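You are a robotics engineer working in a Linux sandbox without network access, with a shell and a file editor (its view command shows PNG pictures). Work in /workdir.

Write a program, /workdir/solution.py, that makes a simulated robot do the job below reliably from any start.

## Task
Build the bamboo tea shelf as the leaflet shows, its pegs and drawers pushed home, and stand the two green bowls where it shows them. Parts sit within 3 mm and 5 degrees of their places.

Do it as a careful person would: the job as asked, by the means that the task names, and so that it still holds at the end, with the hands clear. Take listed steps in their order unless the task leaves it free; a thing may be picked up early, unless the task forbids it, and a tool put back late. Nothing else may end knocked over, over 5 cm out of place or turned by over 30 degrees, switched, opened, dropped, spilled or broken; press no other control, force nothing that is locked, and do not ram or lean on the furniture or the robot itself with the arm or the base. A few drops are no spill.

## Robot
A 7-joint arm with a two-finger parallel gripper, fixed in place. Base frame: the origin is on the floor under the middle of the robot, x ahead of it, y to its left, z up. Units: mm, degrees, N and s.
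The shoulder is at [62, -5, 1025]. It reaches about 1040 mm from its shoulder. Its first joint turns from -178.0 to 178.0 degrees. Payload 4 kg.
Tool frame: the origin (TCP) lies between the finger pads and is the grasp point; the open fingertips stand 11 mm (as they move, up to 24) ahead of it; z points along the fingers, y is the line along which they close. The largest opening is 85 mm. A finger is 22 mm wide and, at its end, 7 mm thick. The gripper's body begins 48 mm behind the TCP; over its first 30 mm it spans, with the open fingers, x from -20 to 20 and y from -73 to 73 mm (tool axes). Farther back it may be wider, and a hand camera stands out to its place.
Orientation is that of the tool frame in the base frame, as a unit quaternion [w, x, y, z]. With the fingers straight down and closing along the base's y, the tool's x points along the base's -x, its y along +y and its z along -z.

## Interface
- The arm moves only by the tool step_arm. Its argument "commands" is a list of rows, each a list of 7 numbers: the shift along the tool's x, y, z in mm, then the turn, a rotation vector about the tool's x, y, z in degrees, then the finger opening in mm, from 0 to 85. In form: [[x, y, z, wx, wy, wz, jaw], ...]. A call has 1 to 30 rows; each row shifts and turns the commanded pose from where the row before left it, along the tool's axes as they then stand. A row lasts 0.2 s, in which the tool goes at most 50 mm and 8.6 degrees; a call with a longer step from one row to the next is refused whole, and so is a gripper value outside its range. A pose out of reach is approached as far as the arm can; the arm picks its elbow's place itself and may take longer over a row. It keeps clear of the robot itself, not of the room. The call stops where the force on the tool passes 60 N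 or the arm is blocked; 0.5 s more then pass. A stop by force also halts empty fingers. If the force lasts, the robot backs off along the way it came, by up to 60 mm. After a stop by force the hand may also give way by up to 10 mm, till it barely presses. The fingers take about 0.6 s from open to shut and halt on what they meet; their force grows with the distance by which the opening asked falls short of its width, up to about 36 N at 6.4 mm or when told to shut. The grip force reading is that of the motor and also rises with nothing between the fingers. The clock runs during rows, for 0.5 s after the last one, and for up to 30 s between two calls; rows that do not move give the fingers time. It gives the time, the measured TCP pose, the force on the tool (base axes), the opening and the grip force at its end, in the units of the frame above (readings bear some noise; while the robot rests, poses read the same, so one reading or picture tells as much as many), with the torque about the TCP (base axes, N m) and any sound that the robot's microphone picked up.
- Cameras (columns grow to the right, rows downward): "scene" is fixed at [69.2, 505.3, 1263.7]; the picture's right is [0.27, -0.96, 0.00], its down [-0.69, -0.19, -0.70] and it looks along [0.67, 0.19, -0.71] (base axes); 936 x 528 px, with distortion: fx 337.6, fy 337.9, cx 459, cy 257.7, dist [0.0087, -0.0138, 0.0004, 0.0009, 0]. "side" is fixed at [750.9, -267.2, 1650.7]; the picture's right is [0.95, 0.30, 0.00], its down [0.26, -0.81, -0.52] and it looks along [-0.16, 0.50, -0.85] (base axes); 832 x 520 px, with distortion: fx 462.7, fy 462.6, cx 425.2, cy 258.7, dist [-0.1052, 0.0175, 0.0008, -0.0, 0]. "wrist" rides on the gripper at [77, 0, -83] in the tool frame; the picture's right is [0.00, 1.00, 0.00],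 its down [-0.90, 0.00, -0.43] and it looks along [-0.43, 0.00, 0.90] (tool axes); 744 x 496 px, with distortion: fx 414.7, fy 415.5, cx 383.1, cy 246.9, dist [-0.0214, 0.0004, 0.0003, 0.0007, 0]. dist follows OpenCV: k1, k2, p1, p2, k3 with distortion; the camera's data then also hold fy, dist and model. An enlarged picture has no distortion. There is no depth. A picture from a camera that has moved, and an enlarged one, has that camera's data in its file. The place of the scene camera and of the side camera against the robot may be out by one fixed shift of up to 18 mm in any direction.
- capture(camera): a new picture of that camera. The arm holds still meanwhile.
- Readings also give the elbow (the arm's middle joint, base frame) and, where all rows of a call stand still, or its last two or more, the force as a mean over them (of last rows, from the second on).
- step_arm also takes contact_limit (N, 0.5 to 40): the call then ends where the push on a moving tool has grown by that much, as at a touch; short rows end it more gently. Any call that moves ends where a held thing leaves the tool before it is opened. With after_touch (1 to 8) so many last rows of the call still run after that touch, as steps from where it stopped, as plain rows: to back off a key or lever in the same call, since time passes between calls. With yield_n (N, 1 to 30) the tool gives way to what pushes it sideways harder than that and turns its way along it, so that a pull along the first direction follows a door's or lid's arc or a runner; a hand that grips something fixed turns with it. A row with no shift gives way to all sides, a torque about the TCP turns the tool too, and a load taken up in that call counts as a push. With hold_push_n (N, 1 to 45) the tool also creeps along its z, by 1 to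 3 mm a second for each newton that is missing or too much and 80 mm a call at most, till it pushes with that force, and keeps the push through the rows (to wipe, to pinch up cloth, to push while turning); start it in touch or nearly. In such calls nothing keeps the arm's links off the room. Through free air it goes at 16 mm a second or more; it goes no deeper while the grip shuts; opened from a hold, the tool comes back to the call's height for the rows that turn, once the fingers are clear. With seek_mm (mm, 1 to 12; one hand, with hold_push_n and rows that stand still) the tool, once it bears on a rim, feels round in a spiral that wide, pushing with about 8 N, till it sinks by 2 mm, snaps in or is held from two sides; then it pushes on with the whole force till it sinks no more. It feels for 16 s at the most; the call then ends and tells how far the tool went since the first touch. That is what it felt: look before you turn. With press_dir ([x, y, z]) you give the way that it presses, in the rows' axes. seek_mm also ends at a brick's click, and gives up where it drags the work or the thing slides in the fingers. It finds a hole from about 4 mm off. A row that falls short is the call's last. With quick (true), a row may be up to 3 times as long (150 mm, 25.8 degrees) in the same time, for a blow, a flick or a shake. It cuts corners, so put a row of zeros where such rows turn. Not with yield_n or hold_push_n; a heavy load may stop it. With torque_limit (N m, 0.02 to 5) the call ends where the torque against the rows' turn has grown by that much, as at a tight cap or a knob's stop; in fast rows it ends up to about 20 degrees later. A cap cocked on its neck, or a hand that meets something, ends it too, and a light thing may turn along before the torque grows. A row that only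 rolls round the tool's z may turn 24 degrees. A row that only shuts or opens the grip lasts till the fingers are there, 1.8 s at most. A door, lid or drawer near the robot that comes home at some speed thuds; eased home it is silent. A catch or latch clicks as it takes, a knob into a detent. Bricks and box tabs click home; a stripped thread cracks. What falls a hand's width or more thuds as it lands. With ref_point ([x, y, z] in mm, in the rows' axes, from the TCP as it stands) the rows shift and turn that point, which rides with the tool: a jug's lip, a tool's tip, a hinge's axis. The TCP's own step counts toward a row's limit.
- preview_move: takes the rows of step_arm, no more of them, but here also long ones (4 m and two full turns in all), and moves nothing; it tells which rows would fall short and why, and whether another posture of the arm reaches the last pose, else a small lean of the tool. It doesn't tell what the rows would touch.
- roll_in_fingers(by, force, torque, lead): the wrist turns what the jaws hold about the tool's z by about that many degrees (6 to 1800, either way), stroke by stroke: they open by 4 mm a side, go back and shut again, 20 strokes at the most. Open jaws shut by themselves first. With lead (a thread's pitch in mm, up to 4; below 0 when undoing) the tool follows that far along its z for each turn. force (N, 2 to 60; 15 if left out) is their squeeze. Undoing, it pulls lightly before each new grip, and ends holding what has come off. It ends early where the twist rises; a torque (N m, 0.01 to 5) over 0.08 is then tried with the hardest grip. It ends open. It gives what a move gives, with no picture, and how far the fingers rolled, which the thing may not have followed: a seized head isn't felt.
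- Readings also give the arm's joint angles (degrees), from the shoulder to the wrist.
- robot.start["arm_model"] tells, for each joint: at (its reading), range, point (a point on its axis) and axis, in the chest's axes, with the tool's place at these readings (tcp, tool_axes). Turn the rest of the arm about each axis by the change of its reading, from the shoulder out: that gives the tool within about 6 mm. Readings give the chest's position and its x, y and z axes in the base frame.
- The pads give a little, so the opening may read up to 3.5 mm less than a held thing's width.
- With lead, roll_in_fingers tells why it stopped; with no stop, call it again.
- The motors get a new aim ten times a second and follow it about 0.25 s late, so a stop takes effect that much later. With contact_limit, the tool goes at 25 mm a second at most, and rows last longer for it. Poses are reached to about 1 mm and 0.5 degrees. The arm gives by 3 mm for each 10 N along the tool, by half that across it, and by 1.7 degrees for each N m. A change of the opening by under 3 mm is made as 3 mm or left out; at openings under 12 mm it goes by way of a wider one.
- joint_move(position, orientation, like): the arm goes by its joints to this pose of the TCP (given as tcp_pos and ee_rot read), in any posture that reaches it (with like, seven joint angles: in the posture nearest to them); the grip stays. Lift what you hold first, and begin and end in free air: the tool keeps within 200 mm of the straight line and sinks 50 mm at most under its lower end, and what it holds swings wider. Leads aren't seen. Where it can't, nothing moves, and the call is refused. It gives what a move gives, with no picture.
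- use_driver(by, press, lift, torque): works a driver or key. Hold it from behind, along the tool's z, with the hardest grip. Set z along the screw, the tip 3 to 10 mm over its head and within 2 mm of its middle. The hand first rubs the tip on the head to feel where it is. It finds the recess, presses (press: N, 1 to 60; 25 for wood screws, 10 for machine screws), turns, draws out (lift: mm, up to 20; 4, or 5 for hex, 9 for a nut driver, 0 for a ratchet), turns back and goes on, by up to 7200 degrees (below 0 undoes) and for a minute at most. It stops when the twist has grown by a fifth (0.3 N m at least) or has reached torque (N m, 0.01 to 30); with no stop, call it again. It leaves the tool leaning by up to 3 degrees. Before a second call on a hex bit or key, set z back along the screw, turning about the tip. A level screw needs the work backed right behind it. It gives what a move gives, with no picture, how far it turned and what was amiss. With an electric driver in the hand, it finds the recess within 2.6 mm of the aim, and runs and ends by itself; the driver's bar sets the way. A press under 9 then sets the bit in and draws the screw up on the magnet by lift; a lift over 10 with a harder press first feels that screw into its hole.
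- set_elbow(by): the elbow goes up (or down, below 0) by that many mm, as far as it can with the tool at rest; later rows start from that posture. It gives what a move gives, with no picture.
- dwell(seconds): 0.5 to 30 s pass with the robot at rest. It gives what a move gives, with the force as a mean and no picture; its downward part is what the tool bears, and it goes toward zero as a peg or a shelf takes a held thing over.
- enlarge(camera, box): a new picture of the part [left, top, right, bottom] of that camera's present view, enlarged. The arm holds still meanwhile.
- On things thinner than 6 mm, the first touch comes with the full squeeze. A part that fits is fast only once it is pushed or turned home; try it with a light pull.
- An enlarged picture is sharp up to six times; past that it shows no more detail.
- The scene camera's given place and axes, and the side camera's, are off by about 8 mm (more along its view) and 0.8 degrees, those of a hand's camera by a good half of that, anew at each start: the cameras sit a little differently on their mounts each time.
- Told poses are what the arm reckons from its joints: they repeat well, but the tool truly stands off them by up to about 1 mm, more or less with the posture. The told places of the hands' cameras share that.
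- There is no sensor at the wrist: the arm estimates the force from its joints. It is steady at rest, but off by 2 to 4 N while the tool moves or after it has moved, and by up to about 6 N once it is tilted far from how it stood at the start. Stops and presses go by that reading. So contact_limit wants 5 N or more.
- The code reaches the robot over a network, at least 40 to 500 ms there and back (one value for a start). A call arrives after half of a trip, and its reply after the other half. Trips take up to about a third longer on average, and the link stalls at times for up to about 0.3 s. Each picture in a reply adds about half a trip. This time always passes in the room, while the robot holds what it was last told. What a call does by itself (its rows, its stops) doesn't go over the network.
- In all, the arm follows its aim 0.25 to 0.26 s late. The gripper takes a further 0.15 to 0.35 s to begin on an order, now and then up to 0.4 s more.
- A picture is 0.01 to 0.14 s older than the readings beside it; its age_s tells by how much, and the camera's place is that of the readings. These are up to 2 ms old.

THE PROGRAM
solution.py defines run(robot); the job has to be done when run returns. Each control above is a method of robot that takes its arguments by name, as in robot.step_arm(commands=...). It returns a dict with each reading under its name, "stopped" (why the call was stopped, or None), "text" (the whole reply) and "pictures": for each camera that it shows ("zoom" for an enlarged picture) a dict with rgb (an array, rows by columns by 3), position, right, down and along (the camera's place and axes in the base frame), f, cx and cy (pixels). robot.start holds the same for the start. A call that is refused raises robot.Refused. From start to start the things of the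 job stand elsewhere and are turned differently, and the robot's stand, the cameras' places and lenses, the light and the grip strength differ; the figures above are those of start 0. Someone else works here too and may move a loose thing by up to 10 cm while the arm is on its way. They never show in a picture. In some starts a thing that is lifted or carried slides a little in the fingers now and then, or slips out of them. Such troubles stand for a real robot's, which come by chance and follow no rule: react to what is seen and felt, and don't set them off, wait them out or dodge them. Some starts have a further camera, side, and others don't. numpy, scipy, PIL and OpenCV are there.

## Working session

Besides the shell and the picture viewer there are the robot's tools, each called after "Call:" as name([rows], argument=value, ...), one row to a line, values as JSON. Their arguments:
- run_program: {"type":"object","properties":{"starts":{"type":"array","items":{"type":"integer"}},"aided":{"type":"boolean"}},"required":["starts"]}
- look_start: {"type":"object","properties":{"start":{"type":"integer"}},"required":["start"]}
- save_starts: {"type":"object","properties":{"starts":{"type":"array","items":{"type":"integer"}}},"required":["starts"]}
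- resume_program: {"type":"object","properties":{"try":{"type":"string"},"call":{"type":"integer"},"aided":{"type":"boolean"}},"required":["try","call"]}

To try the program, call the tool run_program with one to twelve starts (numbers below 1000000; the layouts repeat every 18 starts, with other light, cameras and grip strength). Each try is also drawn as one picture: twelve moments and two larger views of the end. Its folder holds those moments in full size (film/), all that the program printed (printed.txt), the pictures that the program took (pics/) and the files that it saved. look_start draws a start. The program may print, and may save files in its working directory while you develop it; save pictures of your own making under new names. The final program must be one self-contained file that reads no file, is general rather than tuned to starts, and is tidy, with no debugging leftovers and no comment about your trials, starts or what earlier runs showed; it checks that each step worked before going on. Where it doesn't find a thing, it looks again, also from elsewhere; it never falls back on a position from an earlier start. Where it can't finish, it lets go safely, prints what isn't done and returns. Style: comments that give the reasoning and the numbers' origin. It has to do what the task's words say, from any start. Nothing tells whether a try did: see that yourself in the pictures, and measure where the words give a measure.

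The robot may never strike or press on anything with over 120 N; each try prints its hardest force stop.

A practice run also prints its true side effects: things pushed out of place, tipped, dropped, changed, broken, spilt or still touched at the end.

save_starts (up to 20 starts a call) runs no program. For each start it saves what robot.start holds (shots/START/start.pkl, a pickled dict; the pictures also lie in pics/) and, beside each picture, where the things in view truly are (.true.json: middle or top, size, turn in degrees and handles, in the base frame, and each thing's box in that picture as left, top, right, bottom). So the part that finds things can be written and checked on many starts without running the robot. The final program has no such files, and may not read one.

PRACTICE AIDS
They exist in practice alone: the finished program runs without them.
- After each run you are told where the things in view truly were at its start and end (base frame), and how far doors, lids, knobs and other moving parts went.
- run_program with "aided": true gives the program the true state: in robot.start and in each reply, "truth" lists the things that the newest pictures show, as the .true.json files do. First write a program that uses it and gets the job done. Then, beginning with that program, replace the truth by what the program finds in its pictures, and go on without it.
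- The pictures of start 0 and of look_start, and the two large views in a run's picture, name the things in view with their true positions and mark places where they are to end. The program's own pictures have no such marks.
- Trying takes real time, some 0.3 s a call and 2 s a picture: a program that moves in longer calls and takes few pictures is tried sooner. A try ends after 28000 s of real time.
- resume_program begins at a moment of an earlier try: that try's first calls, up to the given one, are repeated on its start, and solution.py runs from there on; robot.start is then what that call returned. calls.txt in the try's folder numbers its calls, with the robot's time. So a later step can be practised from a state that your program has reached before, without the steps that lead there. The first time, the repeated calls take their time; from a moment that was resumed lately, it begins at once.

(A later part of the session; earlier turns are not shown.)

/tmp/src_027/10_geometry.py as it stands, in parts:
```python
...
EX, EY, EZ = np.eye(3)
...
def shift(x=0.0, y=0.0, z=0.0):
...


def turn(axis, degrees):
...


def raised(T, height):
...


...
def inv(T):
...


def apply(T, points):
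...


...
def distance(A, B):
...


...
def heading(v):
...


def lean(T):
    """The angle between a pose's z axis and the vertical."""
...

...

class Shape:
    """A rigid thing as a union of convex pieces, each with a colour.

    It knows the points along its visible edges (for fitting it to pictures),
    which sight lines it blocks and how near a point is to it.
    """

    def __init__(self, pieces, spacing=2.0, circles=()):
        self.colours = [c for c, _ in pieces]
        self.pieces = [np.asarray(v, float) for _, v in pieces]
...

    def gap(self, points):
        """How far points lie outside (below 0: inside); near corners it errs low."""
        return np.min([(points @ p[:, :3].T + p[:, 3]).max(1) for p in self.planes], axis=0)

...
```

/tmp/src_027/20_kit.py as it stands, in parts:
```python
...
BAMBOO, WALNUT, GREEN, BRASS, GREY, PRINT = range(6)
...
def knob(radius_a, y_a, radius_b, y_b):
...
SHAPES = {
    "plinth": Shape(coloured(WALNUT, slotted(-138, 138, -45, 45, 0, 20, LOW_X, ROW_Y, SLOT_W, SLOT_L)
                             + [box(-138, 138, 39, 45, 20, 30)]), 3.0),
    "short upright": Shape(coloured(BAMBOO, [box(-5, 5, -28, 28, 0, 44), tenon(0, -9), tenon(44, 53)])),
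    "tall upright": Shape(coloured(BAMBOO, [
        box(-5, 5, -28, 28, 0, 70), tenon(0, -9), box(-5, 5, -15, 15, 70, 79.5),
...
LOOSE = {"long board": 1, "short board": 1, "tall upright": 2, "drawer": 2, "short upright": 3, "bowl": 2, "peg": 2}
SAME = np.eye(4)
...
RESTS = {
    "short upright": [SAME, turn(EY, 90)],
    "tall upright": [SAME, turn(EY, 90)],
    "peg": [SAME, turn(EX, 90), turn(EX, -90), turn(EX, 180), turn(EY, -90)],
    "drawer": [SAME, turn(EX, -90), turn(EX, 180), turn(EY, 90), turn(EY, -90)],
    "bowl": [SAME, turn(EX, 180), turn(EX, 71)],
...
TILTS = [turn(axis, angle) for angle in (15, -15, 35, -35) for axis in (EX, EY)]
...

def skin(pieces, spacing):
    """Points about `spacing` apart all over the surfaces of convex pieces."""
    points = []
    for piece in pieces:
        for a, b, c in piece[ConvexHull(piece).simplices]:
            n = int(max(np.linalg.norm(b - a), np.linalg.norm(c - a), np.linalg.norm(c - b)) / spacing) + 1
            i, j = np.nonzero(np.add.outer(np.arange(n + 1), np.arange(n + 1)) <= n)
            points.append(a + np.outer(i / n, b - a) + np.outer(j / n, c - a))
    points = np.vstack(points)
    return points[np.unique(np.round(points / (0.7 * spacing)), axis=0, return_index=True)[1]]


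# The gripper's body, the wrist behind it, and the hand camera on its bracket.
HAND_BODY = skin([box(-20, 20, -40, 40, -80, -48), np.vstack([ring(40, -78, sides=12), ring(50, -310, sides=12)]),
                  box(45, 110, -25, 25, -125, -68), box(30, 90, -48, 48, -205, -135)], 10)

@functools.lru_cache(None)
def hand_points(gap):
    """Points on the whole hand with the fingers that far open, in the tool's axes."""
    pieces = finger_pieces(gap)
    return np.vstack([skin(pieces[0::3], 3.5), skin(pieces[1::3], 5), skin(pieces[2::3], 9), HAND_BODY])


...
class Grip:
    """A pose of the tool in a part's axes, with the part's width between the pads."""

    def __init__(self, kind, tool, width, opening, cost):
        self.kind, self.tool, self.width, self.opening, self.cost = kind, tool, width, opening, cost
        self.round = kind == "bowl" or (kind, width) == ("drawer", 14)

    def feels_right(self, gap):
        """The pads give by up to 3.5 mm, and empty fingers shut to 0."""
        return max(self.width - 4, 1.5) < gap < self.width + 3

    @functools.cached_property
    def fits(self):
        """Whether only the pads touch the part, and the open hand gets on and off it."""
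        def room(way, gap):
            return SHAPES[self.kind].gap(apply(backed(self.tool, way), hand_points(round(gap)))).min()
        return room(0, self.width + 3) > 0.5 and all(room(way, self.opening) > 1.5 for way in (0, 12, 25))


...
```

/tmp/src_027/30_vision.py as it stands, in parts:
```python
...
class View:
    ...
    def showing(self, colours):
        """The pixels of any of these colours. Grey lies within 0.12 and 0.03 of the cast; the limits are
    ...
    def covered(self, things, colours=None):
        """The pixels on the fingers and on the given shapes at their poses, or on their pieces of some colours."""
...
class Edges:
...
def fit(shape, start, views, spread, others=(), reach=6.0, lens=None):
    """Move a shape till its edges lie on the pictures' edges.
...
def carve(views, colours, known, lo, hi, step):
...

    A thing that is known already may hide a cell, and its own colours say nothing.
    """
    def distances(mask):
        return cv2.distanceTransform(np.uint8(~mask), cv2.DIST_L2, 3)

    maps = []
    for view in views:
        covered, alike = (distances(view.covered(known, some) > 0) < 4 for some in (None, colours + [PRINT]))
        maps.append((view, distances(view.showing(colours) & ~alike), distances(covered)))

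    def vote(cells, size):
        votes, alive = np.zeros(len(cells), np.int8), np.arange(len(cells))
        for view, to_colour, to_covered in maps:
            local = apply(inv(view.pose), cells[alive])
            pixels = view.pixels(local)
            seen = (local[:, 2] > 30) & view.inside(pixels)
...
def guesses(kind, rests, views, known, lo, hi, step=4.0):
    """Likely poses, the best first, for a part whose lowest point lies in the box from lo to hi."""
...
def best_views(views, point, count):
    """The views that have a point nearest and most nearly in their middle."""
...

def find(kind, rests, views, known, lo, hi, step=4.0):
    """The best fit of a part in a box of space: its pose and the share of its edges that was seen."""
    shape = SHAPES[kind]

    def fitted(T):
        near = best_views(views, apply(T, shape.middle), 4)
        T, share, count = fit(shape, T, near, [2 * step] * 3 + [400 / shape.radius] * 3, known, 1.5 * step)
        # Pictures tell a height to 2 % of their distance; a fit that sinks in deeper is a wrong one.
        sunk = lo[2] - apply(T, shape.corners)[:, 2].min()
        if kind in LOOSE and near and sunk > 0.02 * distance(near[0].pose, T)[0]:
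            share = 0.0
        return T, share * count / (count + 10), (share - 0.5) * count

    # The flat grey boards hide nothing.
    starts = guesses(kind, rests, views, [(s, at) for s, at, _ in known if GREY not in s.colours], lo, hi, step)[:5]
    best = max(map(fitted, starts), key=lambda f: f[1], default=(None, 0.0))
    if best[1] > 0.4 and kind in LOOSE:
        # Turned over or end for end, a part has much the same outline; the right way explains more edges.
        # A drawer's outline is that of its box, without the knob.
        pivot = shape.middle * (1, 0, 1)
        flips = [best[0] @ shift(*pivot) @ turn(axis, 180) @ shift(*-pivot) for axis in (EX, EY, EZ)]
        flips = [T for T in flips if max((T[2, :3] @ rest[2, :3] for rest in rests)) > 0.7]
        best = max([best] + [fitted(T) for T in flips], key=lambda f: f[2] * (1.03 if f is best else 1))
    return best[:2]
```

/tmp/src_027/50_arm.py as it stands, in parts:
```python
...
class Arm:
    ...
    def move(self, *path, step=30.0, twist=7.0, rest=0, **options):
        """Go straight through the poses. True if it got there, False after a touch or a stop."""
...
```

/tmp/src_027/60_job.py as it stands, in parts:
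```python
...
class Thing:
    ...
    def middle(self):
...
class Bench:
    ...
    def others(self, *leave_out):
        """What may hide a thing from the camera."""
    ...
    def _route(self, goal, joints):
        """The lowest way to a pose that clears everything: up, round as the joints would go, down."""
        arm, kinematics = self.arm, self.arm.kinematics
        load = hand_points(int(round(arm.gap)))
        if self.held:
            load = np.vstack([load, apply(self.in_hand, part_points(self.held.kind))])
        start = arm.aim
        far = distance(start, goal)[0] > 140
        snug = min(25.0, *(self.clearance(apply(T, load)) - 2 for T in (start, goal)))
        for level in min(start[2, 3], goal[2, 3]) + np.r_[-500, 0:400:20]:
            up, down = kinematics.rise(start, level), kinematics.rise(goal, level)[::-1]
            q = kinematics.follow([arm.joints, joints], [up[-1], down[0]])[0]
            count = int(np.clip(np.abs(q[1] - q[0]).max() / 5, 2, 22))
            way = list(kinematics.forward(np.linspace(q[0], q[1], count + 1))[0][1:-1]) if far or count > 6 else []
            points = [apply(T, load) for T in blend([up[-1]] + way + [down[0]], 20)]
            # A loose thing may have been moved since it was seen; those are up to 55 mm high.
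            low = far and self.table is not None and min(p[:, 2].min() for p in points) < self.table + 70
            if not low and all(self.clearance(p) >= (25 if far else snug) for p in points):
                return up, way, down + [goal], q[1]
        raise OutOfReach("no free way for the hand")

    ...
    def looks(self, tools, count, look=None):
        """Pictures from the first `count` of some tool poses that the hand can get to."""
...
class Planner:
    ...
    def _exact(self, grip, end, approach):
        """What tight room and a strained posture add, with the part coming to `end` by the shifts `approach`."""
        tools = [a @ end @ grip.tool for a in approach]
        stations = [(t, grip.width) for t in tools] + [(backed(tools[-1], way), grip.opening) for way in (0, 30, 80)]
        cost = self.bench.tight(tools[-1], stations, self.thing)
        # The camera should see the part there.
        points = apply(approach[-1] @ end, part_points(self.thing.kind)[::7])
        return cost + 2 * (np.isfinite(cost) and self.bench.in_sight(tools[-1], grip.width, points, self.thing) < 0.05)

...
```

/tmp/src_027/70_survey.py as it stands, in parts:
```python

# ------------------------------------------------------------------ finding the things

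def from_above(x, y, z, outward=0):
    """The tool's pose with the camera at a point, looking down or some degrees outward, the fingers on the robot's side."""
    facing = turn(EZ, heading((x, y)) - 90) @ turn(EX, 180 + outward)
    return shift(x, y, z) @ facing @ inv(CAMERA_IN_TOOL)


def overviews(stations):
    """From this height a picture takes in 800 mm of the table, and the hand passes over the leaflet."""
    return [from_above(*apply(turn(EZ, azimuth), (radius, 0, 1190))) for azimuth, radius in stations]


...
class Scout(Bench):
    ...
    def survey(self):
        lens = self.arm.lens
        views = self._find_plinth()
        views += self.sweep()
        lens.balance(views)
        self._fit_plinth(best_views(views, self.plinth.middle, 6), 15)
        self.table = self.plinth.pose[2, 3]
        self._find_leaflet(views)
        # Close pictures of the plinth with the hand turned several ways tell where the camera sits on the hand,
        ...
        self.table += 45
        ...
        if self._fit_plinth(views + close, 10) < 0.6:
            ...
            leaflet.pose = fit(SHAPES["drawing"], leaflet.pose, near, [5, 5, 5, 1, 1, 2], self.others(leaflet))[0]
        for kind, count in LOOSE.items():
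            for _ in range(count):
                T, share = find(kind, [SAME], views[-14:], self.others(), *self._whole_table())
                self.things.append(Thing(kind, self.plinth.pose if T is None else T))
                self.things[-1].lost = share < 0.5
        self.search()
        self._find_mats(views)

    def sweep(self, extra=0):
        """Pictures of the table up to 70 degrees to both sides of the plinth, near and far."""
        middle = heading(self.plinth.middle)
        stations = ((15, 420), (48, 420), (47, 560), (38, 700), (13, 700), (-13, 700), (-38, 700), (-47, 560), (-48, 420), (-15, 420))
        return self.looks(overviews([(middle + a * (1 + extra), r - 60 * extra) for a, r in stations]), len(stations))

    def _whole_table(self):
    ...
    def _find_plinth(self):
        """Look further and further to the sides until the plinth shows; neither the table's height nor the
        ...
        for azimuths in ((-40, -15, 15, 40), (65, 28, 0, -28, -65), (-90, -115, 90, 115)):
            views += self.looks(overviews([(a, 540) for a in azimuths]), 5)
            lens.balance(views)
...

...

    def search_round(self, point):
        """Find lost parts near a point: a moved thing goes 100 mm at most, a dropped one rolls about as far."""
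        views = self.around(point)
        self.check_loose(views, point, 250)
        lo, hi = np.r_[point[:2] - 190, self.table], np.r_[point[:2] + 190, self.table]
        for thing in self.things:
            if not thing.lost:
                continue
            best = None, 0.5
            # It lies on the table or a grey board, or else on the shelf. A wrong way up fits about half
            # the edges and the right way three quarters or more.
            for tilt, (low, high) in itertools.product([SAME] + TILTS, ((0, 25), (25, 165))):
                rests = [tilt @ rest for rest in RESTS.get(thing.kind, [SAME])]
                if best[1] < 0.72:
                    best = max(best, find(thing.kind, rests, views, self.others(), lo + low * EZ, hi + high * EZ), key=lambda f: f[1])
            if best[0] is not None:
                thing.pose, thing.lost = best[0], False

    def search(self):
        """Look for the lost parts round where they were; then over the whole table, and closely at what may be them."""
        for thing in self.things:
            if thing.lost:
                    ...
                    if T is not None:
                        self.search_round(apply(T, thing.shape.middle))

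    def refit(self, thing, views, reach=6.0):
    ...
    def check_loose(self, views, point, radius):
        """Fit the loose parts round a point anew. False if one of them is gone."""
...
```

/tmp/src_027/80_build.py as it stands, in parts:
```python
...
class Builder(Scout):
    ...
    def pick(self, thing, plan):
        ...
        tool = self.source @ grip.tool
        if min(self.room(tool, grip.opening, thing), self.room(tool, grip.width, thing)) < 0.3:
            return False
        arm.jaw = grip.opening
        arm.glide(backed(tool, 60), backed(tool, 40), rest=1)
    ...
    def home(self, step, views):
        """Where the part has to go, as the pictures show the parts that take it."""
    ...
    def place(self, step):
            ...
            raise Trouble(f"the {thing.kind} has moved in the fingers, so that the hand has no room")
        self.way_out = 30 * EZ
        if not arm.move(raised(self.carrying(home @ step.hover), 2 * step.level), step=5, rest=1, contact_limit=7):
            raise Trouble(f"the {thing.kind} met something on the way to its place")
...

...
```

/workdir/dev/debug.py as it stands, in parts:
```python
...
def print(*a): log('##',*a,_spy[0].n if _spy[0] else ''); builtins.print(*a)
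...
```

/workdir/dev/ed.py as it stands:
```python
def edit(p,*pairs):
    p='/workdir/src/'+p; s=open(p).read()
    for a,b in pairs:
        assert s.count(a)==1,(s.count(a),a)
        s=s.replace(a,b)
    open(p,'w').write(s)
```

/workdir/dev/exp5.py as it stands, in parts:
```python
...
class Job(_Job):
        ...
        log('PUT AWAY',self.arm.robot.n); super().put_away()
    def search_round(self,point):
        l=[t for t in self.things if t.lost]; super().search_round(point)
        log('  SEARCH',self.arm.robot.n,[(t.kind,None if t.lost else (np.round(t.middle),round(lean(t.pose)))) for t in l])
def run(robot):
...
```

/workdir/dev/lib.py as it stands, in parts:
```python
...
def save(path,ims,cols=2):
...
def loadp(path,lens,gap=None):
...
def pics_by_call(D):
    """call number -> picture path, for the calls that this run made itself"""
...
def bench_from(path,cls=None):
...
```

```bash
cd /workdir; cat > /tmp/e.py <<'EOF'
exec(open('/workdir/dev/ed.py').read())
edit('10_geometry.py',
('''class Shape:
    """A rigid thing''','''def skin(pieces, spacing):
    """Points about `spacing` apart all over the surfaces of convex pieces."""
    points = []
    for piece in pieces:
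        for a, b, c in piece[ConvexHull(piece).simplices]:
            n = int(max(np.linalg.norm(b - a), np.linalg.norm(c - a), np.linalg.norm(c - b)) / spacing) + 1
            i, j = np.nonzero(np.add.outer(np.arange(n + 1), np.arange(n + 1)) <= n)
            points.append(a + np.outer(i / n, b - a) + np.outer(j / n, c - a))
    points = np.vstack(points)
    return points[np.unique(np.round(points / (0.7 * spacing)), axis=0, return_index=True)[1]]


class Shape:
    """A rigid thing'''),
('''    def gap(self, points):
''','''    @functools.cached_property
    def surface(self):
        return skin(self.pieces, 5)

    def gap(self, points):
'''))
s=open('/workdir/src/20_kit.py').read()
a=s.index('def skin(pieces'); b=s.index("# The gripper's body")
open('/workdir/src/20_kit.py','w').write(s[:a]+s[b:])
edit('60_job.py',('''@functools.lru_cache(None)
def part_points(kind):
    return skin(SHAPES[kind].pieces, 5)


''',''))
s=open('/workdir/src/60_job.py').read()
s=s.replace('part_points(self.held.kind)','self.held.shape.surface').replace('part_points(self.thing.kind)','self.thing.shape.surface')
open('/workdir/src/60_job.py','w').write(s)

s=open('/workdir/src/30_vision.py').read()
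s=s.replace("(None, colours + [PRINT])","(None, colours + [BRASS, PRINT])")
a=s.index('def find(kind')
s=s[:a]+'''def not_flat(known):
    """The shapes and poses of the known things but the grey boards, which hide nothing."""
    return [(shape, T) for shape, T, _ in known if GREY not in shape.colours]


def stray(shape, T, views, known):
    """The area (mm2) in and round a part at a pose where its outline and the pictures' colours disagree."""
    area = 0.0
    for view in views:
        scale, outline = view.f[0] / distance(view.pose, T)[0], view.covered([(shape, T)])
        wrong = (view.showing(shape.colours) != outline) & (view.covered(not_flat(known)) == 0)
        wrong &= cv2.distanceTransform(1 - outline, cv2.DIST_L2, 3) < 25 * scale
        area += cv2.morphologyEx(np.uint8(wrong), cv2.MORPH_OPEN, np.ones((4, 4))).sum() / scale ** 2
    return area


def right_way_round(kind, fitted, rests, views, known):
    """Turned over or end for end, a part has much the same outline. Of a fit and such turns of it, the right one
    explains more edges and more of the coloured area."""
    shape, T = SHAPES[kind], fitted[0]
    # A drawer's outline is that of its box, without the knob.
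    pivot = shape.middle * (1, 0, 1)
    flips = [T @ shift(*pivot) @ turn(axis, 180) @ shift(*-pivot) for axis in (EX, EY, EZ)]
    fits = [fit(shape, flip, views, [8] * 3 + [400 / shape.radius] * 3, known) for flip in flips
            if max(flip[2, :3] @ rest[2, :3] for rest in rests) > 0.7]
    return max([fitted] + fits,
               key=lambda f: (f[1] - 0.5 + 0.01 * (f is fitted)) * f[2] - 0.5 * stray(shape, f[0], views, known))


def find(kind, rests, views, known, lo, hi, step=4.0):
    """The best fit of a part in a box of space: its pose and the share of its edges that was seen."""
    shape = SHAPES[kind]

    def near(T):
        return best_views(views, apply(T, shape.middle), 4)

    def worth(fitted):
        T, share, count = fitted
        if kind in LOOSE and count:
            # Pictures tell a height to 3 % of their distance; a fit that sinks in deeper is a wrong one.
            if lo[2] - apply(T, shape.corners)[:, 2].min() > 0.03 * min(distance(v.pose, T)[0] for v in views):
                return 0.0
            # So, most likely, is one that cuts into another part.
            share -= 0.2 * any(shape.gap(apply(inv(T) @ at, other.surface)).min() < -2.5
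                               for other, at in not_flat(known) if PRINT not in other.colours)
        return share * count / (count + 10)

    fits = [fit(shape, T, near(T), [2 * step] * 3 + [400 / shape.radius] * 3, known, 1.5 * step)
            for T in guesses(kind, rests, views, not_flat(known), lo, hi, step)[:5]]
    if not fits:
        return None, 0.0
    best = max(fits, key=worth)
    if worth(best) > 0.4 and kind in LOOSE:
        best = right_way_round(kind, best, rests, near(best[0]), known)
    return best[0], worth(best)
'''
open('/workdir/src/30_vision.py','w').write(s)
EOF
python3 /tmp/e.py; grep -n "part_points" src/*.py dev/*.py
cat > /tmp/t.py <<'EOF'
exec(open('/workdir/dev/lib.py').read())
import time
def last4(D,B,end):
    P=pics_by_call(D); return [loadp(P[c],B.arm.lens,85) for c in sorted(P) if c<=end and 'wrist' in P[c]][-4:]
def flips(kind,T,V,known):
    sh=SHAPES[kind]; pv=sh.middle*(1,0,1)
    for ax in (None,EX,EY,EZ):
        S=T if ax is None else T@shift(*pv)@turn(ax,180)@shift(*-pv)
        F,s,n=fit(sh,S,V,[8]*3+[400/sh.radius]*3,known,6); st=stray(sh,F,V,known); print('    ',ax,np.round(apply(F,sh.middle)),round(lean(F)),round(heading(F[:3,0])),round(s,2),n,round((s-.5)*n),'stray',round(st),'->',round((s-.5)*n-.5*st))
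for D,stf,end,kind,p in (('027_start38','state_i471',492,'drawer',(689,-651)),('026_start20','state0',99,'drawer',(677,-576)),('026_start21',None,524,'drawer',(224,486)),('026_start19',None,255,'tall upright',(353,85)),('026_start19',None,118,'short upright',(488,188)),('026_start19',None,267,'peg',(305,104)),('026_start21',None,186,'long board',(473,265)),('027_start24',None,554,'bowl',(316,689)),('027_start31','state0',63,'bowl',(584,33)),
   ('027_start22','state0',63,'peg',(295,-519)),('027_start22','state_i404',427,'peg',(295,-519)),('027_start22','state_i436',458,'peg',(295,-519))):
    D='/workdir/runs/'+D+'/'
    if stf is None: stf='state_i%d'%max(int(f[7:-4]) for f in os.listdir(D) if f.startswith('state_i') and int(f[7:-4])<end)
    B=bench_from(D+stf+'.pkl'); p=np.array(p,float)
    c=[t for t in B.things if t.kind==kind and t.lost] or sorted([t for t in B.things if t.kind==kind and t.place is None],key=lambda t:np.linalg.norm(t.middle[:2]-p))
    th=c[0]; th.lost=True; V=last4(D,B,end); B.check_loose(V,np.r_[p,740],250)
    lo,hi=np.r_[p-190,B.table],np.r_[p+190,B.table]; best=None,0; t0=time.time()
    for tilt,(low,high) in itertools.product([SAME]+TILTS[:4],((0,25),(25,165))):
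        if best[1]<0.72: best=max(best,find(kind,[tilt@r for r in RESTS.get(kind,[SAME])],V,B.others(),lo+low*EZ,hi+high*EZ),key=lambda f:f[1])
    T,s=best
    print(D[14:],kind,None if T is None else (np.round(apply(T,th.shape.middle)),round(lean(T)),round(heading(T[:3,0]))),round(s,2),round(time.time()-t0))
    if T is not None: flips(kind,T,V,B.others())
EOF
python3 /tmp/t.py
```

```text
027_start38/ drawer (array([ 679., -638.,  749.]), 0, -140) 0.83 3
     None [ 679. -637.  749.] 0 -140 0.84 1505 518 stray 0 -> 518
     [1. 0. 0.] [ 689. -650.  748.] 179 -140 0.88 943 356 stray 392 -> 160
     [0. 1. 0.] [ 679. -637.  750.] 173 40 0.83 1034 343 stray 0 -> 343
     [0. 0. 1.] [ 689. -650.  748.] 4 40 0.85 1440 509 stray 415 -> 302
026_start20/ drawer (array([ 666., -564.,  749.]), 0, -139) 0.81 2
     None [ 666. -563.  749.] 0 -139 0.82 1116 352 stray 170 -> 267
     [1. 0. 0.] [ 676. -576.  748.] 180 -139 0.87 716 268 stray 1041 -> -252
     [0. 1. 0.] [ 665. -563.  749.] 180 41 0.81 781 240 stray 199 -> 140
     [0. 0. 1.] [ 677. -576.  748.] 2 41 0.72 1047 232 stray 1325 -> -431
026_start21/ drawer (array([224., 486., 759.]), 1, 104) 0.91 3
     None [224. 486. 759.] 1 104 0.91 1353 551 stray 305 -> 399
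     [1. 0. 0.] [207. 482. 759.] 178 104 0.8 792 239 stray 1752 -> -637
     [0. 1. 0.] [224. 486. 759.] 178 -76 0.92 739 308 stray 272 -> 172
     [0. 0. 1.] [207. 481. 759.] 1 -76 0.73 1386 318 stray 2358 -> -861
026_start19/ tall upright (array([353.,  85., 744.]), 79, 175) 0.88 2
     None [353.  85. 744.] 79 172 0.9 407 163 stray 126 -> 100
     [1. 0. 0.] [354.  85. 744.] 101 166 0.5 450 -1 stray 3967 -> -1985
     [0. 1. 0.] [354.  85. 744.] 101 -15 0.5 449 -1 stray 3976 -> -1989
     [0. 0. 1.] [353.  85. 744.] 79 -7 0.9 405 164 stray 123 -> 102
026_start19/ short upright (array([488., 188., 770.]), 21, -90) 0.94 1
     None [487. 188. 770.] 21 -90 0.96 530 242 stray 0 -> 242
     [1. 0. 0.] [487. 188. 770.] 159 -90 0.96 527 241 stray 0 -> 241
     [0. 1. 0.] [487. 188. 770.] 159 90 0.96 526 241 stray 0 -> 241
     [0. 0. 1.] [487. 188. 770.] 21 90 0.96 530 241 stray 0 -> 241
026_start19/ peg None 0 2
026_start21/ long board (array([473., 265., 737.]), 0, -49) 0.92 2
     None [473. 265. 737.] 0 -49 0.93 1187 510 stray 4463 -> -1721
     [1. 0. 0.] [473. 265. 737.] 180 -49 0.93 1187 509 stray 4245 -> -1613
     [0. 1. 0.] [473. 265. 737.] 180 131 0.78 1146 321 stray 3984 -> -1671
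     [0. 0. 1.] [473. 265. 737.] 0 131 0.78 1146 321 stray 4198 -> -1778
027_start24/ bowl (array([316., 689., 755.]), 1, 111) 0.96 2
     None [316. 689. 754.] 1 112 0.99 340 166 stray 0 -> 166
     [1. 0. 0.] [317. 688. 780.] 172 111 0.62 318 40 stray 145 -> -33
     [0. 1. 0.] [317. 688. 780.] 172 -71 0.62 317 37 stray 180 -> -54
     [0. 0. 1.] [316. 689. 754.] 1 -68 0.99 340 166 stray 0 -> 166
027_start31/ bowl (array([584.,  33., 752.]), 26, 100) 0.92 2
     None [584.  32. 752.] 26 99 0.95 317 141 stray 0 -> 141
     [1. 0. 0.] [591.  31. 768.] 168 90 0.52 336 7 stray 399 -> -193
     [0. 1. 0.] [591.  31. 768.] 168 -86 0.52 333 7 stray 426 -> -206
     [0. 0. 1.] [584.  32. 752.] 26 -81 0.93 316 137 stray 0 -> 137
027_start22/ peg (array([ 295., -519.,  772.]), 157, -162) 0.49 12
     None [ 296. -519.  771.] 159 -162 0.47 392 -12 stray 62 -> -43
     [1. 0. 0.] [ 294. -516.  776.] 10 -162 0.4 520 -50 stray 102 -> -101
     [0. 1. 0.] [ 294. -517.  781.] 12 19 0.47 629 -21 stray 132 -> -87
     [0. 0. 1.] [ 295. -517.  776.] 158 22 0.41 674 -57 stray 60 -> -87
027_start22/ peg (array([ 295., -518.,  775.]), 167, 27) 0.37 12
     None [ 295. -517.  776.] 162 23 0.43 617 -44 stray 0 -> -44
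     [1. 0. 0.] [ 294. -516.  783.] 11 23 0.43 554 -40 stray 0 -> -40
     [0. 1. 0.] [ 294. -515.  775.] 11 -165 0.36 430 -60 stray 0 -> -60
     [0. 0. 1.] [ 294. -515.  770.] 176 -163 0.55 528 28 stray 0 -> 28
027_start22/ peg (array([ 295., -520.,  773.]), 98, -161) 0.44 11
     None [ 293. -518.  768.] 97 -157 0.34 283 -45 stray 11 -> -51
     [1. 0. 0.] [ 293. -518.  772.] 71 -158 0.24 473 -122 stray 11 -> -127
     [0. 1. 0.] [ 294. -517.  767.] 67 19 0.3 442 -90 stray 11 -> -96
     [0. 0. 1.] [ 292. -517.  765.] 113 19 0.5 418 1 stray 11 -> -4
```

```bash
cd /workdir; cat > /tmp/e.py <<'EOF'
exec(open('/workdir/dev/ed.py').read())
edit('30_vision.py',
('''        scale, outline = view.f[0] / distance(view.pose, T)[0], view.covered([(shape, T)])
''','''        scale, outline = view.f[0] / distance(view.pose, T)[0], ndimage.binary_fill_holes(view.covered([(shape, T)]))
'''),
('cv2.distanceTransform(1 - outline,','cv2.distanceTransform(np.uint8(~outline),'))
EOF
python3 /tmp/e.py; sed -n 160,172p runs/026_start19/log.txt | cut -c1-200; ls runs/026_start19 | grep state_i
sed -i "s/^for D,stf,end,kind,p in (.*/for D,stf,end,kind,p in (('026_start19',None,267,'peg',(305,104)),('026_start21',None,186,'long board',(473,265)),/; s/^   ('027_start22','state0'.*/   ):/" /tmp/t.py; sed -i "s/    th=c\[0\];/    print([(t.kind,np.round(t.middle),t.lost) for t in B.things if t.kind in (kind,'tall upright')]); th=c[0];/" /tmp/t.py; python3 /tmp/t.py
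```

```text
   fit119 fitted peg at [348.5 113.1 730.5] moved [-5.2 -1.1 -1.8  4.  16.7  9.8] share 0.11 n 515 pic 255
   fit120 fitted peg at [347.7 113.1 712.7] moved [-5.9 -0.3 -3.5 -2.5 10.4  7.2] share 0.05 n 569 pic 255
   fit121 fitted peg at [351.9 113.3 730.3] moved [-2.4 -4.   5.6 -0.  14.9 14.3] share 0.10 n 538 pic 255
   fit122 fitted peg at [344.4 111.6 735.3] moved [ -8.6   2.2  -4.5 -12.7  20.1   5.9] share 0.14 n 570 pic 255
   fit123 fitted peg at [346.1 114.7 740.8] moved [ -5.7   1.6  -7.7 -13.4   6.1  11.4] share 0.17 n 547 pic 255
  SEARCH 255 [('tall upright', (array([353.,  85., 744.]), 79))]
   fit124 fitted tall_upright at [398.   79.8 736.2] moved [-0.5  0.4 -0.4 -0.   1.   0.1] share 0.96 n 664 pic 258
   fit125 fitted peg at [354.2 281.8 737.3] moved [-0.2  0.3  0.5  2.7  0.3 -0.1] share 0.88 n 401 pic 264
  SEARCH 267 [('peg', (array([305., 104., 739.]), 0))]
  after inspect: done [0, 1, 2, 3] lost []
STEP 4 tall upright 267 t 243
  PICK tall upright [488. 362. 793.] cost -0.3 grip [-0.  0. 65.] 56 [-1.  0. -0.] lean 0 0 267
   fit126 fitted tall_upright at [487.8 362.5 747.9] moved [ 0.   0.3  0.1  0.  -0.1  0.1] share 0.98 n 387 pic 270
state_i233.pkl
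state_i398.pkl
state_i576.pkl
state_i850.pkl
state_i868.pkl
state_i96.pkl
[('tall upright', array([488., 362., 793.]), False), ('tall upright', array([473.,  57., 944.]), True), ('peg', array([351., 124., 743.]), False), ('peg', array([350., 289., 745.]), False)]
026_start19/ peg None 0 2
[('long board', array([540., 342., 854.]), True), ('tall upright', array([263., 570., 796.]), False), ('tall upright', array([231., 602., 795.]), False)]
026_start21/ long board (array([473., 265., 737.]), 0, -49) 0.92 2
     None [473. 265. 737.] 0 -49 0.93 1187 510 stray 35 -> 493
     [1. 0. 0.] [473. 265. 737.] 180 -49 0.93 1187 509 stray 33 -> 493
     [0. 1. 0.] [473. 265. 737.] 180 131 0.78 1146 321 stray 33 -> 305
     [0. 0. 1.] [473. 265. 737.] 0 131 0.78 1146 321 stray 35 -> 303
```

```bash
cd /workdir; cat > /tmp/t1.py <<'EOF'
exec(open('/workdir/dev/lib.py').read())
D='/workdir/runs/026_start19/'; P=pics_by_call(D); B=bench_from(D+'state_i233.pkl'); print([c for c in sorted(P) if 230<c<275],[P[c][-14:] for c in sorted(P) if 230<c<275],B.table)
V=[loadp(P[c],B.arm.lens,85) for c in sorted(P) if c<=267 and 'wrist' in P[c]][-4:]
th=[t for t in B.things if t.kind=='peg'][0]; th.lost=True
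p=np.array([305.,104]); lo,hi=np.r_[p-190,B.table],np.r_[p+190,B.table+25]
G=guesses('peg',RESTS['peg'],V,not_flat(B.others()),lo,hi); print(len(G))
print(find('peg',RESTS['peg'],V,B.others(),lo,hi))
save('/tmp/m.png',[np.where((v.showing(th.shape.colours))[...,None],v.rgb//2+np.uint8([120,0,0]),v.rgb) for v in V])
EOF
python3 /tmp/t1.py
```

```text
[237, 240, 243, 246, 249, 252, 255, 258, 261, 264, 267, 270, 273] ['pics/273_wrist', 'pics/276_wrist', 'pics/280_wrist', 'pics/283_wrist', 'pics/286_wrist', 'pics/289_wrist', 'pics/292_wrist', 'pics/296_wrist', 'pics/299_wrist', 'pics/302_wrist', 'pics/305_wrist', 'pics/308_wrist', 'pics/311_wrist'] 730.8016763722619
0
(None, 0.0)
```

View /tmp/m.png

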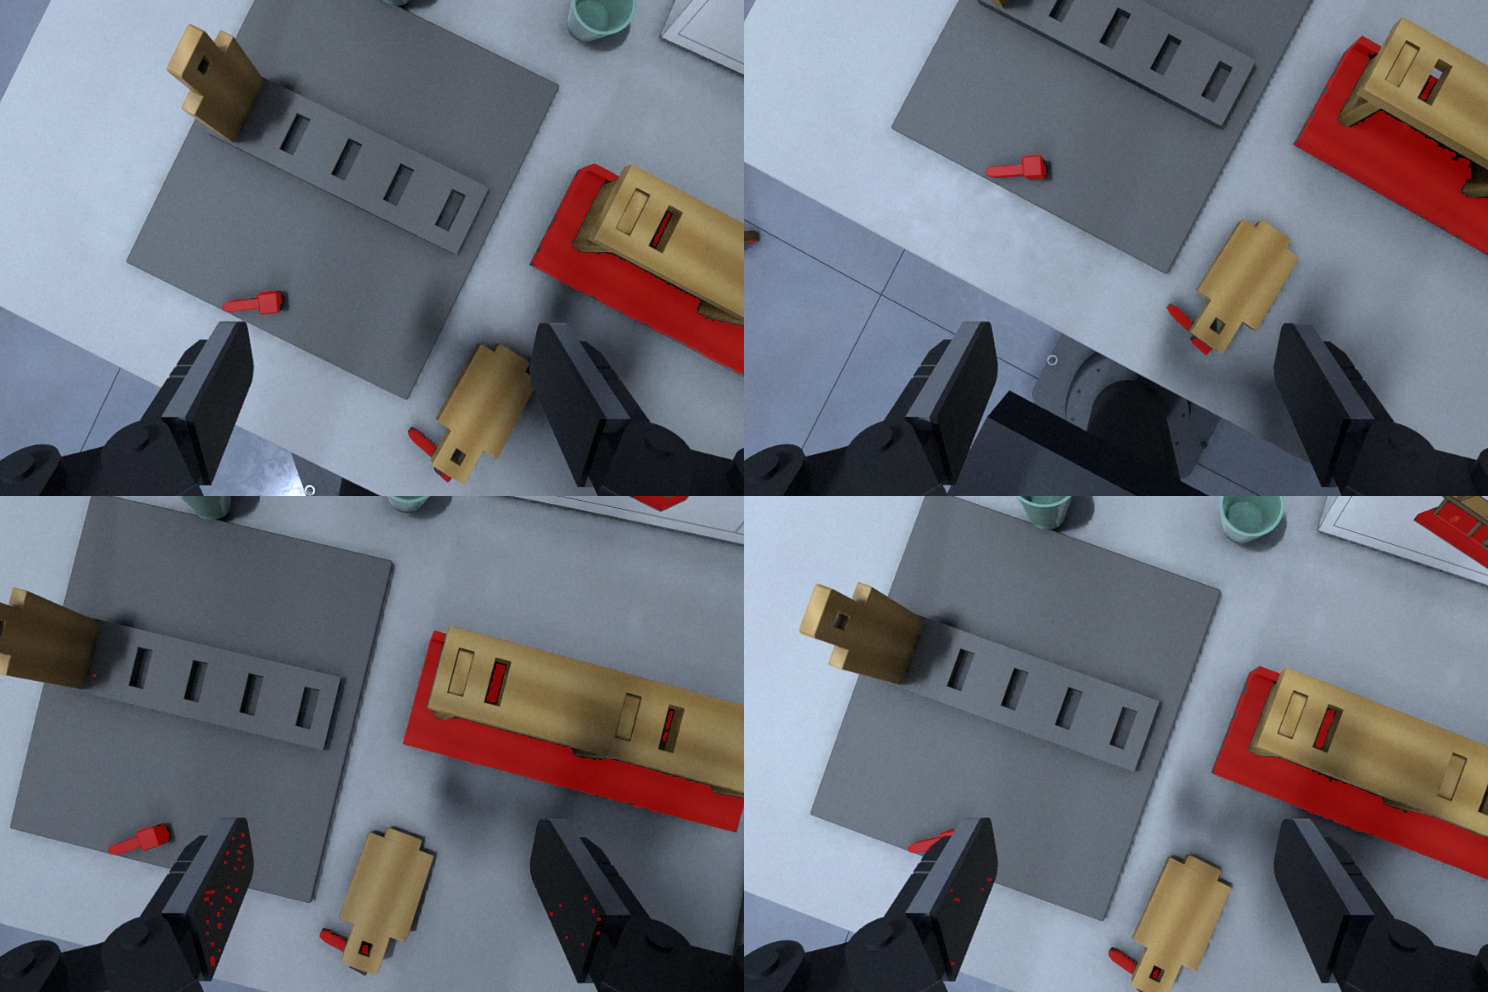

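```bash
cd /workdir; sed "s#/workdir/src/#/tmp/src_027/#" dev/lib.py > /tmp/lib_old.py; sed "s#/workdir/dev/lib.py#/tmp/lib_old.py#; s/not_flat(B.others())/[(s,a) for s,a,_ in B.others() if GREY not in s.colours]/; /^save/d" /tmp/t1.py > /tmp/t1o.py; python3 /tmp/t1o.py | tail -3
```

```text
[237, 240, 243, 246, 249, 252, 255, 258, 261, 264, 267, 270, 273] ['pics/273_wrist', 'pics/276_wrist', 'pics/280_wrist', 'pics/283_wrist', 'pics/286_wrist', 'pics/289_wrist', 'pics/292_wrist', 'pics/296_wrist', 'pics/299_wrist', 'pics/302_wrist', 'pics/305_wrist', 'pics/308_wrist', 'pics/311_wrist'] 730.8016763722619
0
(None, 0.0)
```

```bash
cd /workdir; cat > /tmp/e.py <<'EOF'
exec(open('/workdir/dev/ed.py').read())
edit('70_survey.py',
('''def overviews(stations):
    """From this height a picture takes in 800 mm of the table, and the hand passes over the leaflet."""
    return [from_above(*apply(turn(EZ, azimuth), (radius, 0, 1190))) for azimuth, radius in stations]
''','''def overview(azimuth, radius, outward=0):
    """From this height a picture takes in 800 mm of the table, and the hand passes over the leaflet."""
    return from_above(*apply(turn(EZ, azimuth), (radius, 0, 1190)), outward)
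'''),
('''# ------------------------------------------------------------------ finding the things

''','''# ------------------------------------------------------------------ finding the things

# A part shows 0.7 to 0.95 of its edges. A wrong way up, or a shadow, can show up to 0.6; so can a half-hidden part.
SURE, POSSIBLE = 0.68, 0.5


'''),
('''        views = self._find_plinth()
        views += self.sweep()
''','''        first = self._find_plinth()
        swept = self.sweep()
        views = first + swept
'''),
('''        for kind, count in LOOSE.items():
            for _ in range(count):
                T, share = find(kind, [SAME], views[-14:], self.others(), *self._whole_table())
                self.things.append(Thing(kind, self.plinth.pose if T is None else T))
                self.things[-1].lost = share < 0.5
        self.search()
''','''        shares = {}
        for kind, count in LOOSE.items():
            for _ in range(count):
                T, share = find(kind, [SAME], first[:4] + swept, self.others(), *self._whole_table())
                thing = Thing(kind, self.plinth.pose if T is None else T)
                thing.lost, shares[thing] = share < POSSIBLE, share
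                self.things.append(thing)
        for thing, share in shares.items():
            thing.lost = share < SURE
        self.search()
'''),
('''    def sweep(self, extra=0):
        """Pictures of the table up to 70 degrees to both sides of the plinth, near and far."""
        middle = heading(self.plinth.middle)
        stations = ((15, 420), (48, 420), (47, 560), (38, 700), (13, 700), (-13, 700), (-38, 700), (-47, 560), (-48, 420), (-15, 420))
        return self.looks(overviews([(middle + a * (1 + extra), r - 60 * extra) for a, r in stations]), len(stations))
''','''    def sweep(self, fan=1.0):
        """Pictures of the table from 250 to 950 mm out, and to 70 degrees on both sides of the plinth. The wrist
        can come neither much nearer nor much further than these rings, so the rest is seen at a slant."""
        rings = ((470, -15, (48, 16, -16, -48)), (590, 0, (-52, -26, 0, 26, 52)), (710, 8, (39, 13, -13, -39)))
        tools = [overview(heading(self.plinth.middle) + fan * azimuth, radius, outward)
                 for radius, outward, azimuths in rings for azimuth in azimuths]
        return self.looks(tools, len(tools))
'''),
('self.looks(overviews([(a, 540) for a in azimuths]), 5)','self.looks([overview(azimuth, 540) for azimuth in azimuths], 5)'),
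('''    def search_round(self, point):
        """Find lost parts near a point: a moved thing goes 100 mm at most, a dropped one rolls about as far."""
''','''    def search_round(self, point, leads):
        """Find lost parts near a point: a moved thing goes 100 mm at most, a dropped one rolls about as far.
        The best fit of each, if it is not sure, is kept in `leads`."""
'''),
('''            best = None, 0.5
            # It lies on the table or a grey board, or else on the shelf. A wrong way up fits about half
            # the edges and the right way three quarters or more.
''','''            best = leads.get(thing, (None, POSSIBLE))
            # It lies on the table or a grey board, or else on the shelf.
'''),
('''                if best[1] < 0.72:
''','''                if best[1] < SURE + 0.04:
'''),
('''            if best[0] is not None:
                thing.pose, thing.lost = best[0], False
''','''            leads[thing] = best
            if best[1] >= SURE:
                thing.pose, thing.lost = best[0], False
'''),
('''        for thing in self.things:
            if thing.lost:
                self.search_round(thing.middle)
        for extra in (0, 0.5):
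            views = self.sweep(extra) if any(t.lost for t in self.things) else []
''','''        leads = {}
        for thing in self.things:
            if thing.lost:
                self.search_round(thing.middle, leads)
        for fan in (1.0, 1.5):
            views = self.sweep(fan) if any(t.lost for t in self.things) else []
'''),
('''                        self.search_round(apply(T, thing.shape.middle))
''','''                        self.search_round(apply(T, thing.shape.middle), leads)
        for thing, (T, _) in leads.items():
            if thing.lost and T is not None:
                thing.pose, thing.lost = T, False
'''),
('''                                  key=lambda f: f[1])
        if share >= 0.5 and count >= 20:
            thing.pose = T
        return share >= 0.5 or count < 20
''','''                                  key=lambda f: f[1])
        if POSSIBLE <= share < 0.8 and count >= 20 and reach > 2:
            T, share, count = right_way_round(thing.kind, (T, share, count), [T], views, self.others(thing))
        if share >= POSSIBLE and count >= 20:
            thing.pose = T
        return share >= POSSIBLE or count < 20
'''))
edit('80_build.py',
('''        if min(self.room(tool, grip.opening, thing), self.room(tool, grip.width, thing)) < 0.3:
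            return False
''','''        off, askew = distance(tool, self.working)
        if off > 25 or askew > 20 or min(self.room(tool, gap, thing) for gap in (grip.opening, grip.width)) < 0.3:
            return False
'''),
('''        self.way_out = 30 * EZ
        if not arm.move(raised(''','''        # What slides in may have got under a board, so it has to come back before it goes up.
        self.way_out = home[:3, :3] @ step.way * -30 + 5 * step.level * EZ
        if not arm.move(raised('''))
EOF
python3 /tmp/e.py
sed -i 's/def search_round(self,point):/def search_round(self,point,leads):/; s/super().search_round(point)/super().search_round(point,leads)/; s/None if t.lost else (np.round(t.middle),round(lean(t.pose))))/round(leads.get(t,(0,0))[1],2),None if t.lost else (np.round(t.middle),round(lean(t.pose))))/' dev/exp5.py
grep -n "share" runs/027_start38/log.txt | sed -n 1,400p | grep "fitted drawer" | cut -c1-140 | tail -20; grep -hE "fitted (drawer|peg|bowl|short_|tall_|long_)" runs/02[67]*/log.txt | awk '{for(i=1;i<=NF;i++) if($i=="share") print $3, int($(i+1)*10)/10}' | sort | uniq -c | awk '{printf "%s:%s=%s ",$2,$3,$1} END{print ""}'
```

```text
250:   fit200 fitted drawer at [ 300.8 -636.9  736.1] moved [ 0.8  0.8 -0.9 -0.9 -0.  -0. ] share 0.80 n 832 pic 413
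251:   fit201 fitted drawer at [ 301.3 -636.5  736.8] moved [-0.6  0.3  0.7  0.   0.  -0. ] share 0.80 n 831 pic 416
323:   fit266 fitted drawer at [ 671.5 -567.6  728.4] moved [-1.1 -0.5 -0.9 -0.  -0.1  0. ] share 0.89 n 793 pic 462
324:   fit267 fitted drawer at [ 670.7 -568.2  728.6] moved [ 1.  -0.1  0.2  0.   0.   0. ] share 0.89 n 794 pic 465
364:   fit298 fitted drawer at [ 684.3 -641.8  727.7] moved [ 2.1  0.   0.1 -3.6 -0.6  0.1] share 0.62 n 870 pic 495
365:   fit299 fitted drawer at [ 682.3 -644.7  723.8] moved [-1.3 -0.  12.2 -3.   1.  -0.3] share 0.45 n 874 pic 495
366:   fit300 fitted drawer at [ 682.8 -643.2  726.7] moved [ 0.   0.5  7.1 -3.3  1.5 -0.5] share 0.53 n 871 pic 495
367:   fit301 fitted drawer at [ 684.3 -641.9  727.7] moved [ 2.  -0.5 -7.8 -3.6 -0.6  0.1] share 0.62 n 869 pic 495
368:   fit302 fitted drawer at [ 679.4 -644.6  740.2] moved [-3.5  0.8 -3.5 -3.4  2.4 -0.4] share 0.48 n 863 pic 495
369:   fit303 fitted drawer at [ 683.8 -642.8  727.7] moved [-1.  -0.4  0.  -0.  -0.   0. ] share 0.62 n 870 pic 498
370:   fit304 fitted drawer at [ 684.2 -644.3  715. ] moved [-1.6 -1.8  3.3 -3.2 -0.1 -0.1] share 0.35 n 688 pic 498
371:   fit305 fitted drawer at [ 683.7 -643.5  722.7] moved [-1.5 -0.8  3.   0.4 -0.3 -0.5] share 0.44 n 864 pic 498
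372:   fit306 fitted drawer at [ 682.7 -643.5  735.4] moved [-2.3 -0.2 -0.2 -0.2  1.9 -0.2] share 0.44 n 858 pic 498
373:   fit307 fitted drawer at [ 683.3 -642.9  741.6] moved [-1.5 -0.1 -2.1 -0.2  0.  -0.1] share 0.44 n 740 pic 498
377:   fit310 fitted drawer at [353.6 188.3 736.2] moved [-2.2  1.5  1.1  2.4  0.7  1. ] share 0.77 n 706 pic 516
378:   fit311 fitted drawer at [353.3 187.7 736.3] moved [ 0.5 -0.3  0.1  0.  -0.   0. ] share 0.77 n 706 pic 519
bowl:0.6=1 bowl:0.8=15 bowl:0.9=42 bowl:1=2 drawer:0=3 drawer:0.1=2 drawer:0.3=1 drawer:0.4=5 drawer:0.5=1 drawer:0.6=3 drawer:0.7=4 drawer:0.8=44 drawer:0.9=23 long_board:0.8=2 long_board:0.9=20 peg:0=3 peg:0.1=7 peg:0.2=3 peg:0.3=11 peg:0.4=6 peg:0.5=1 peg:0.6=3 peg:0.7=3 peg:0.8=18 peg:0.9=54 peg:1=2 short_board:0.9=30 short_board:1=1 short_upright:0.7=1 short_upright:0.8=7 short_upright:0.9=85 short_upright:1=1 tall_upright:0.8=1 tall_upright:0.9=95 
```

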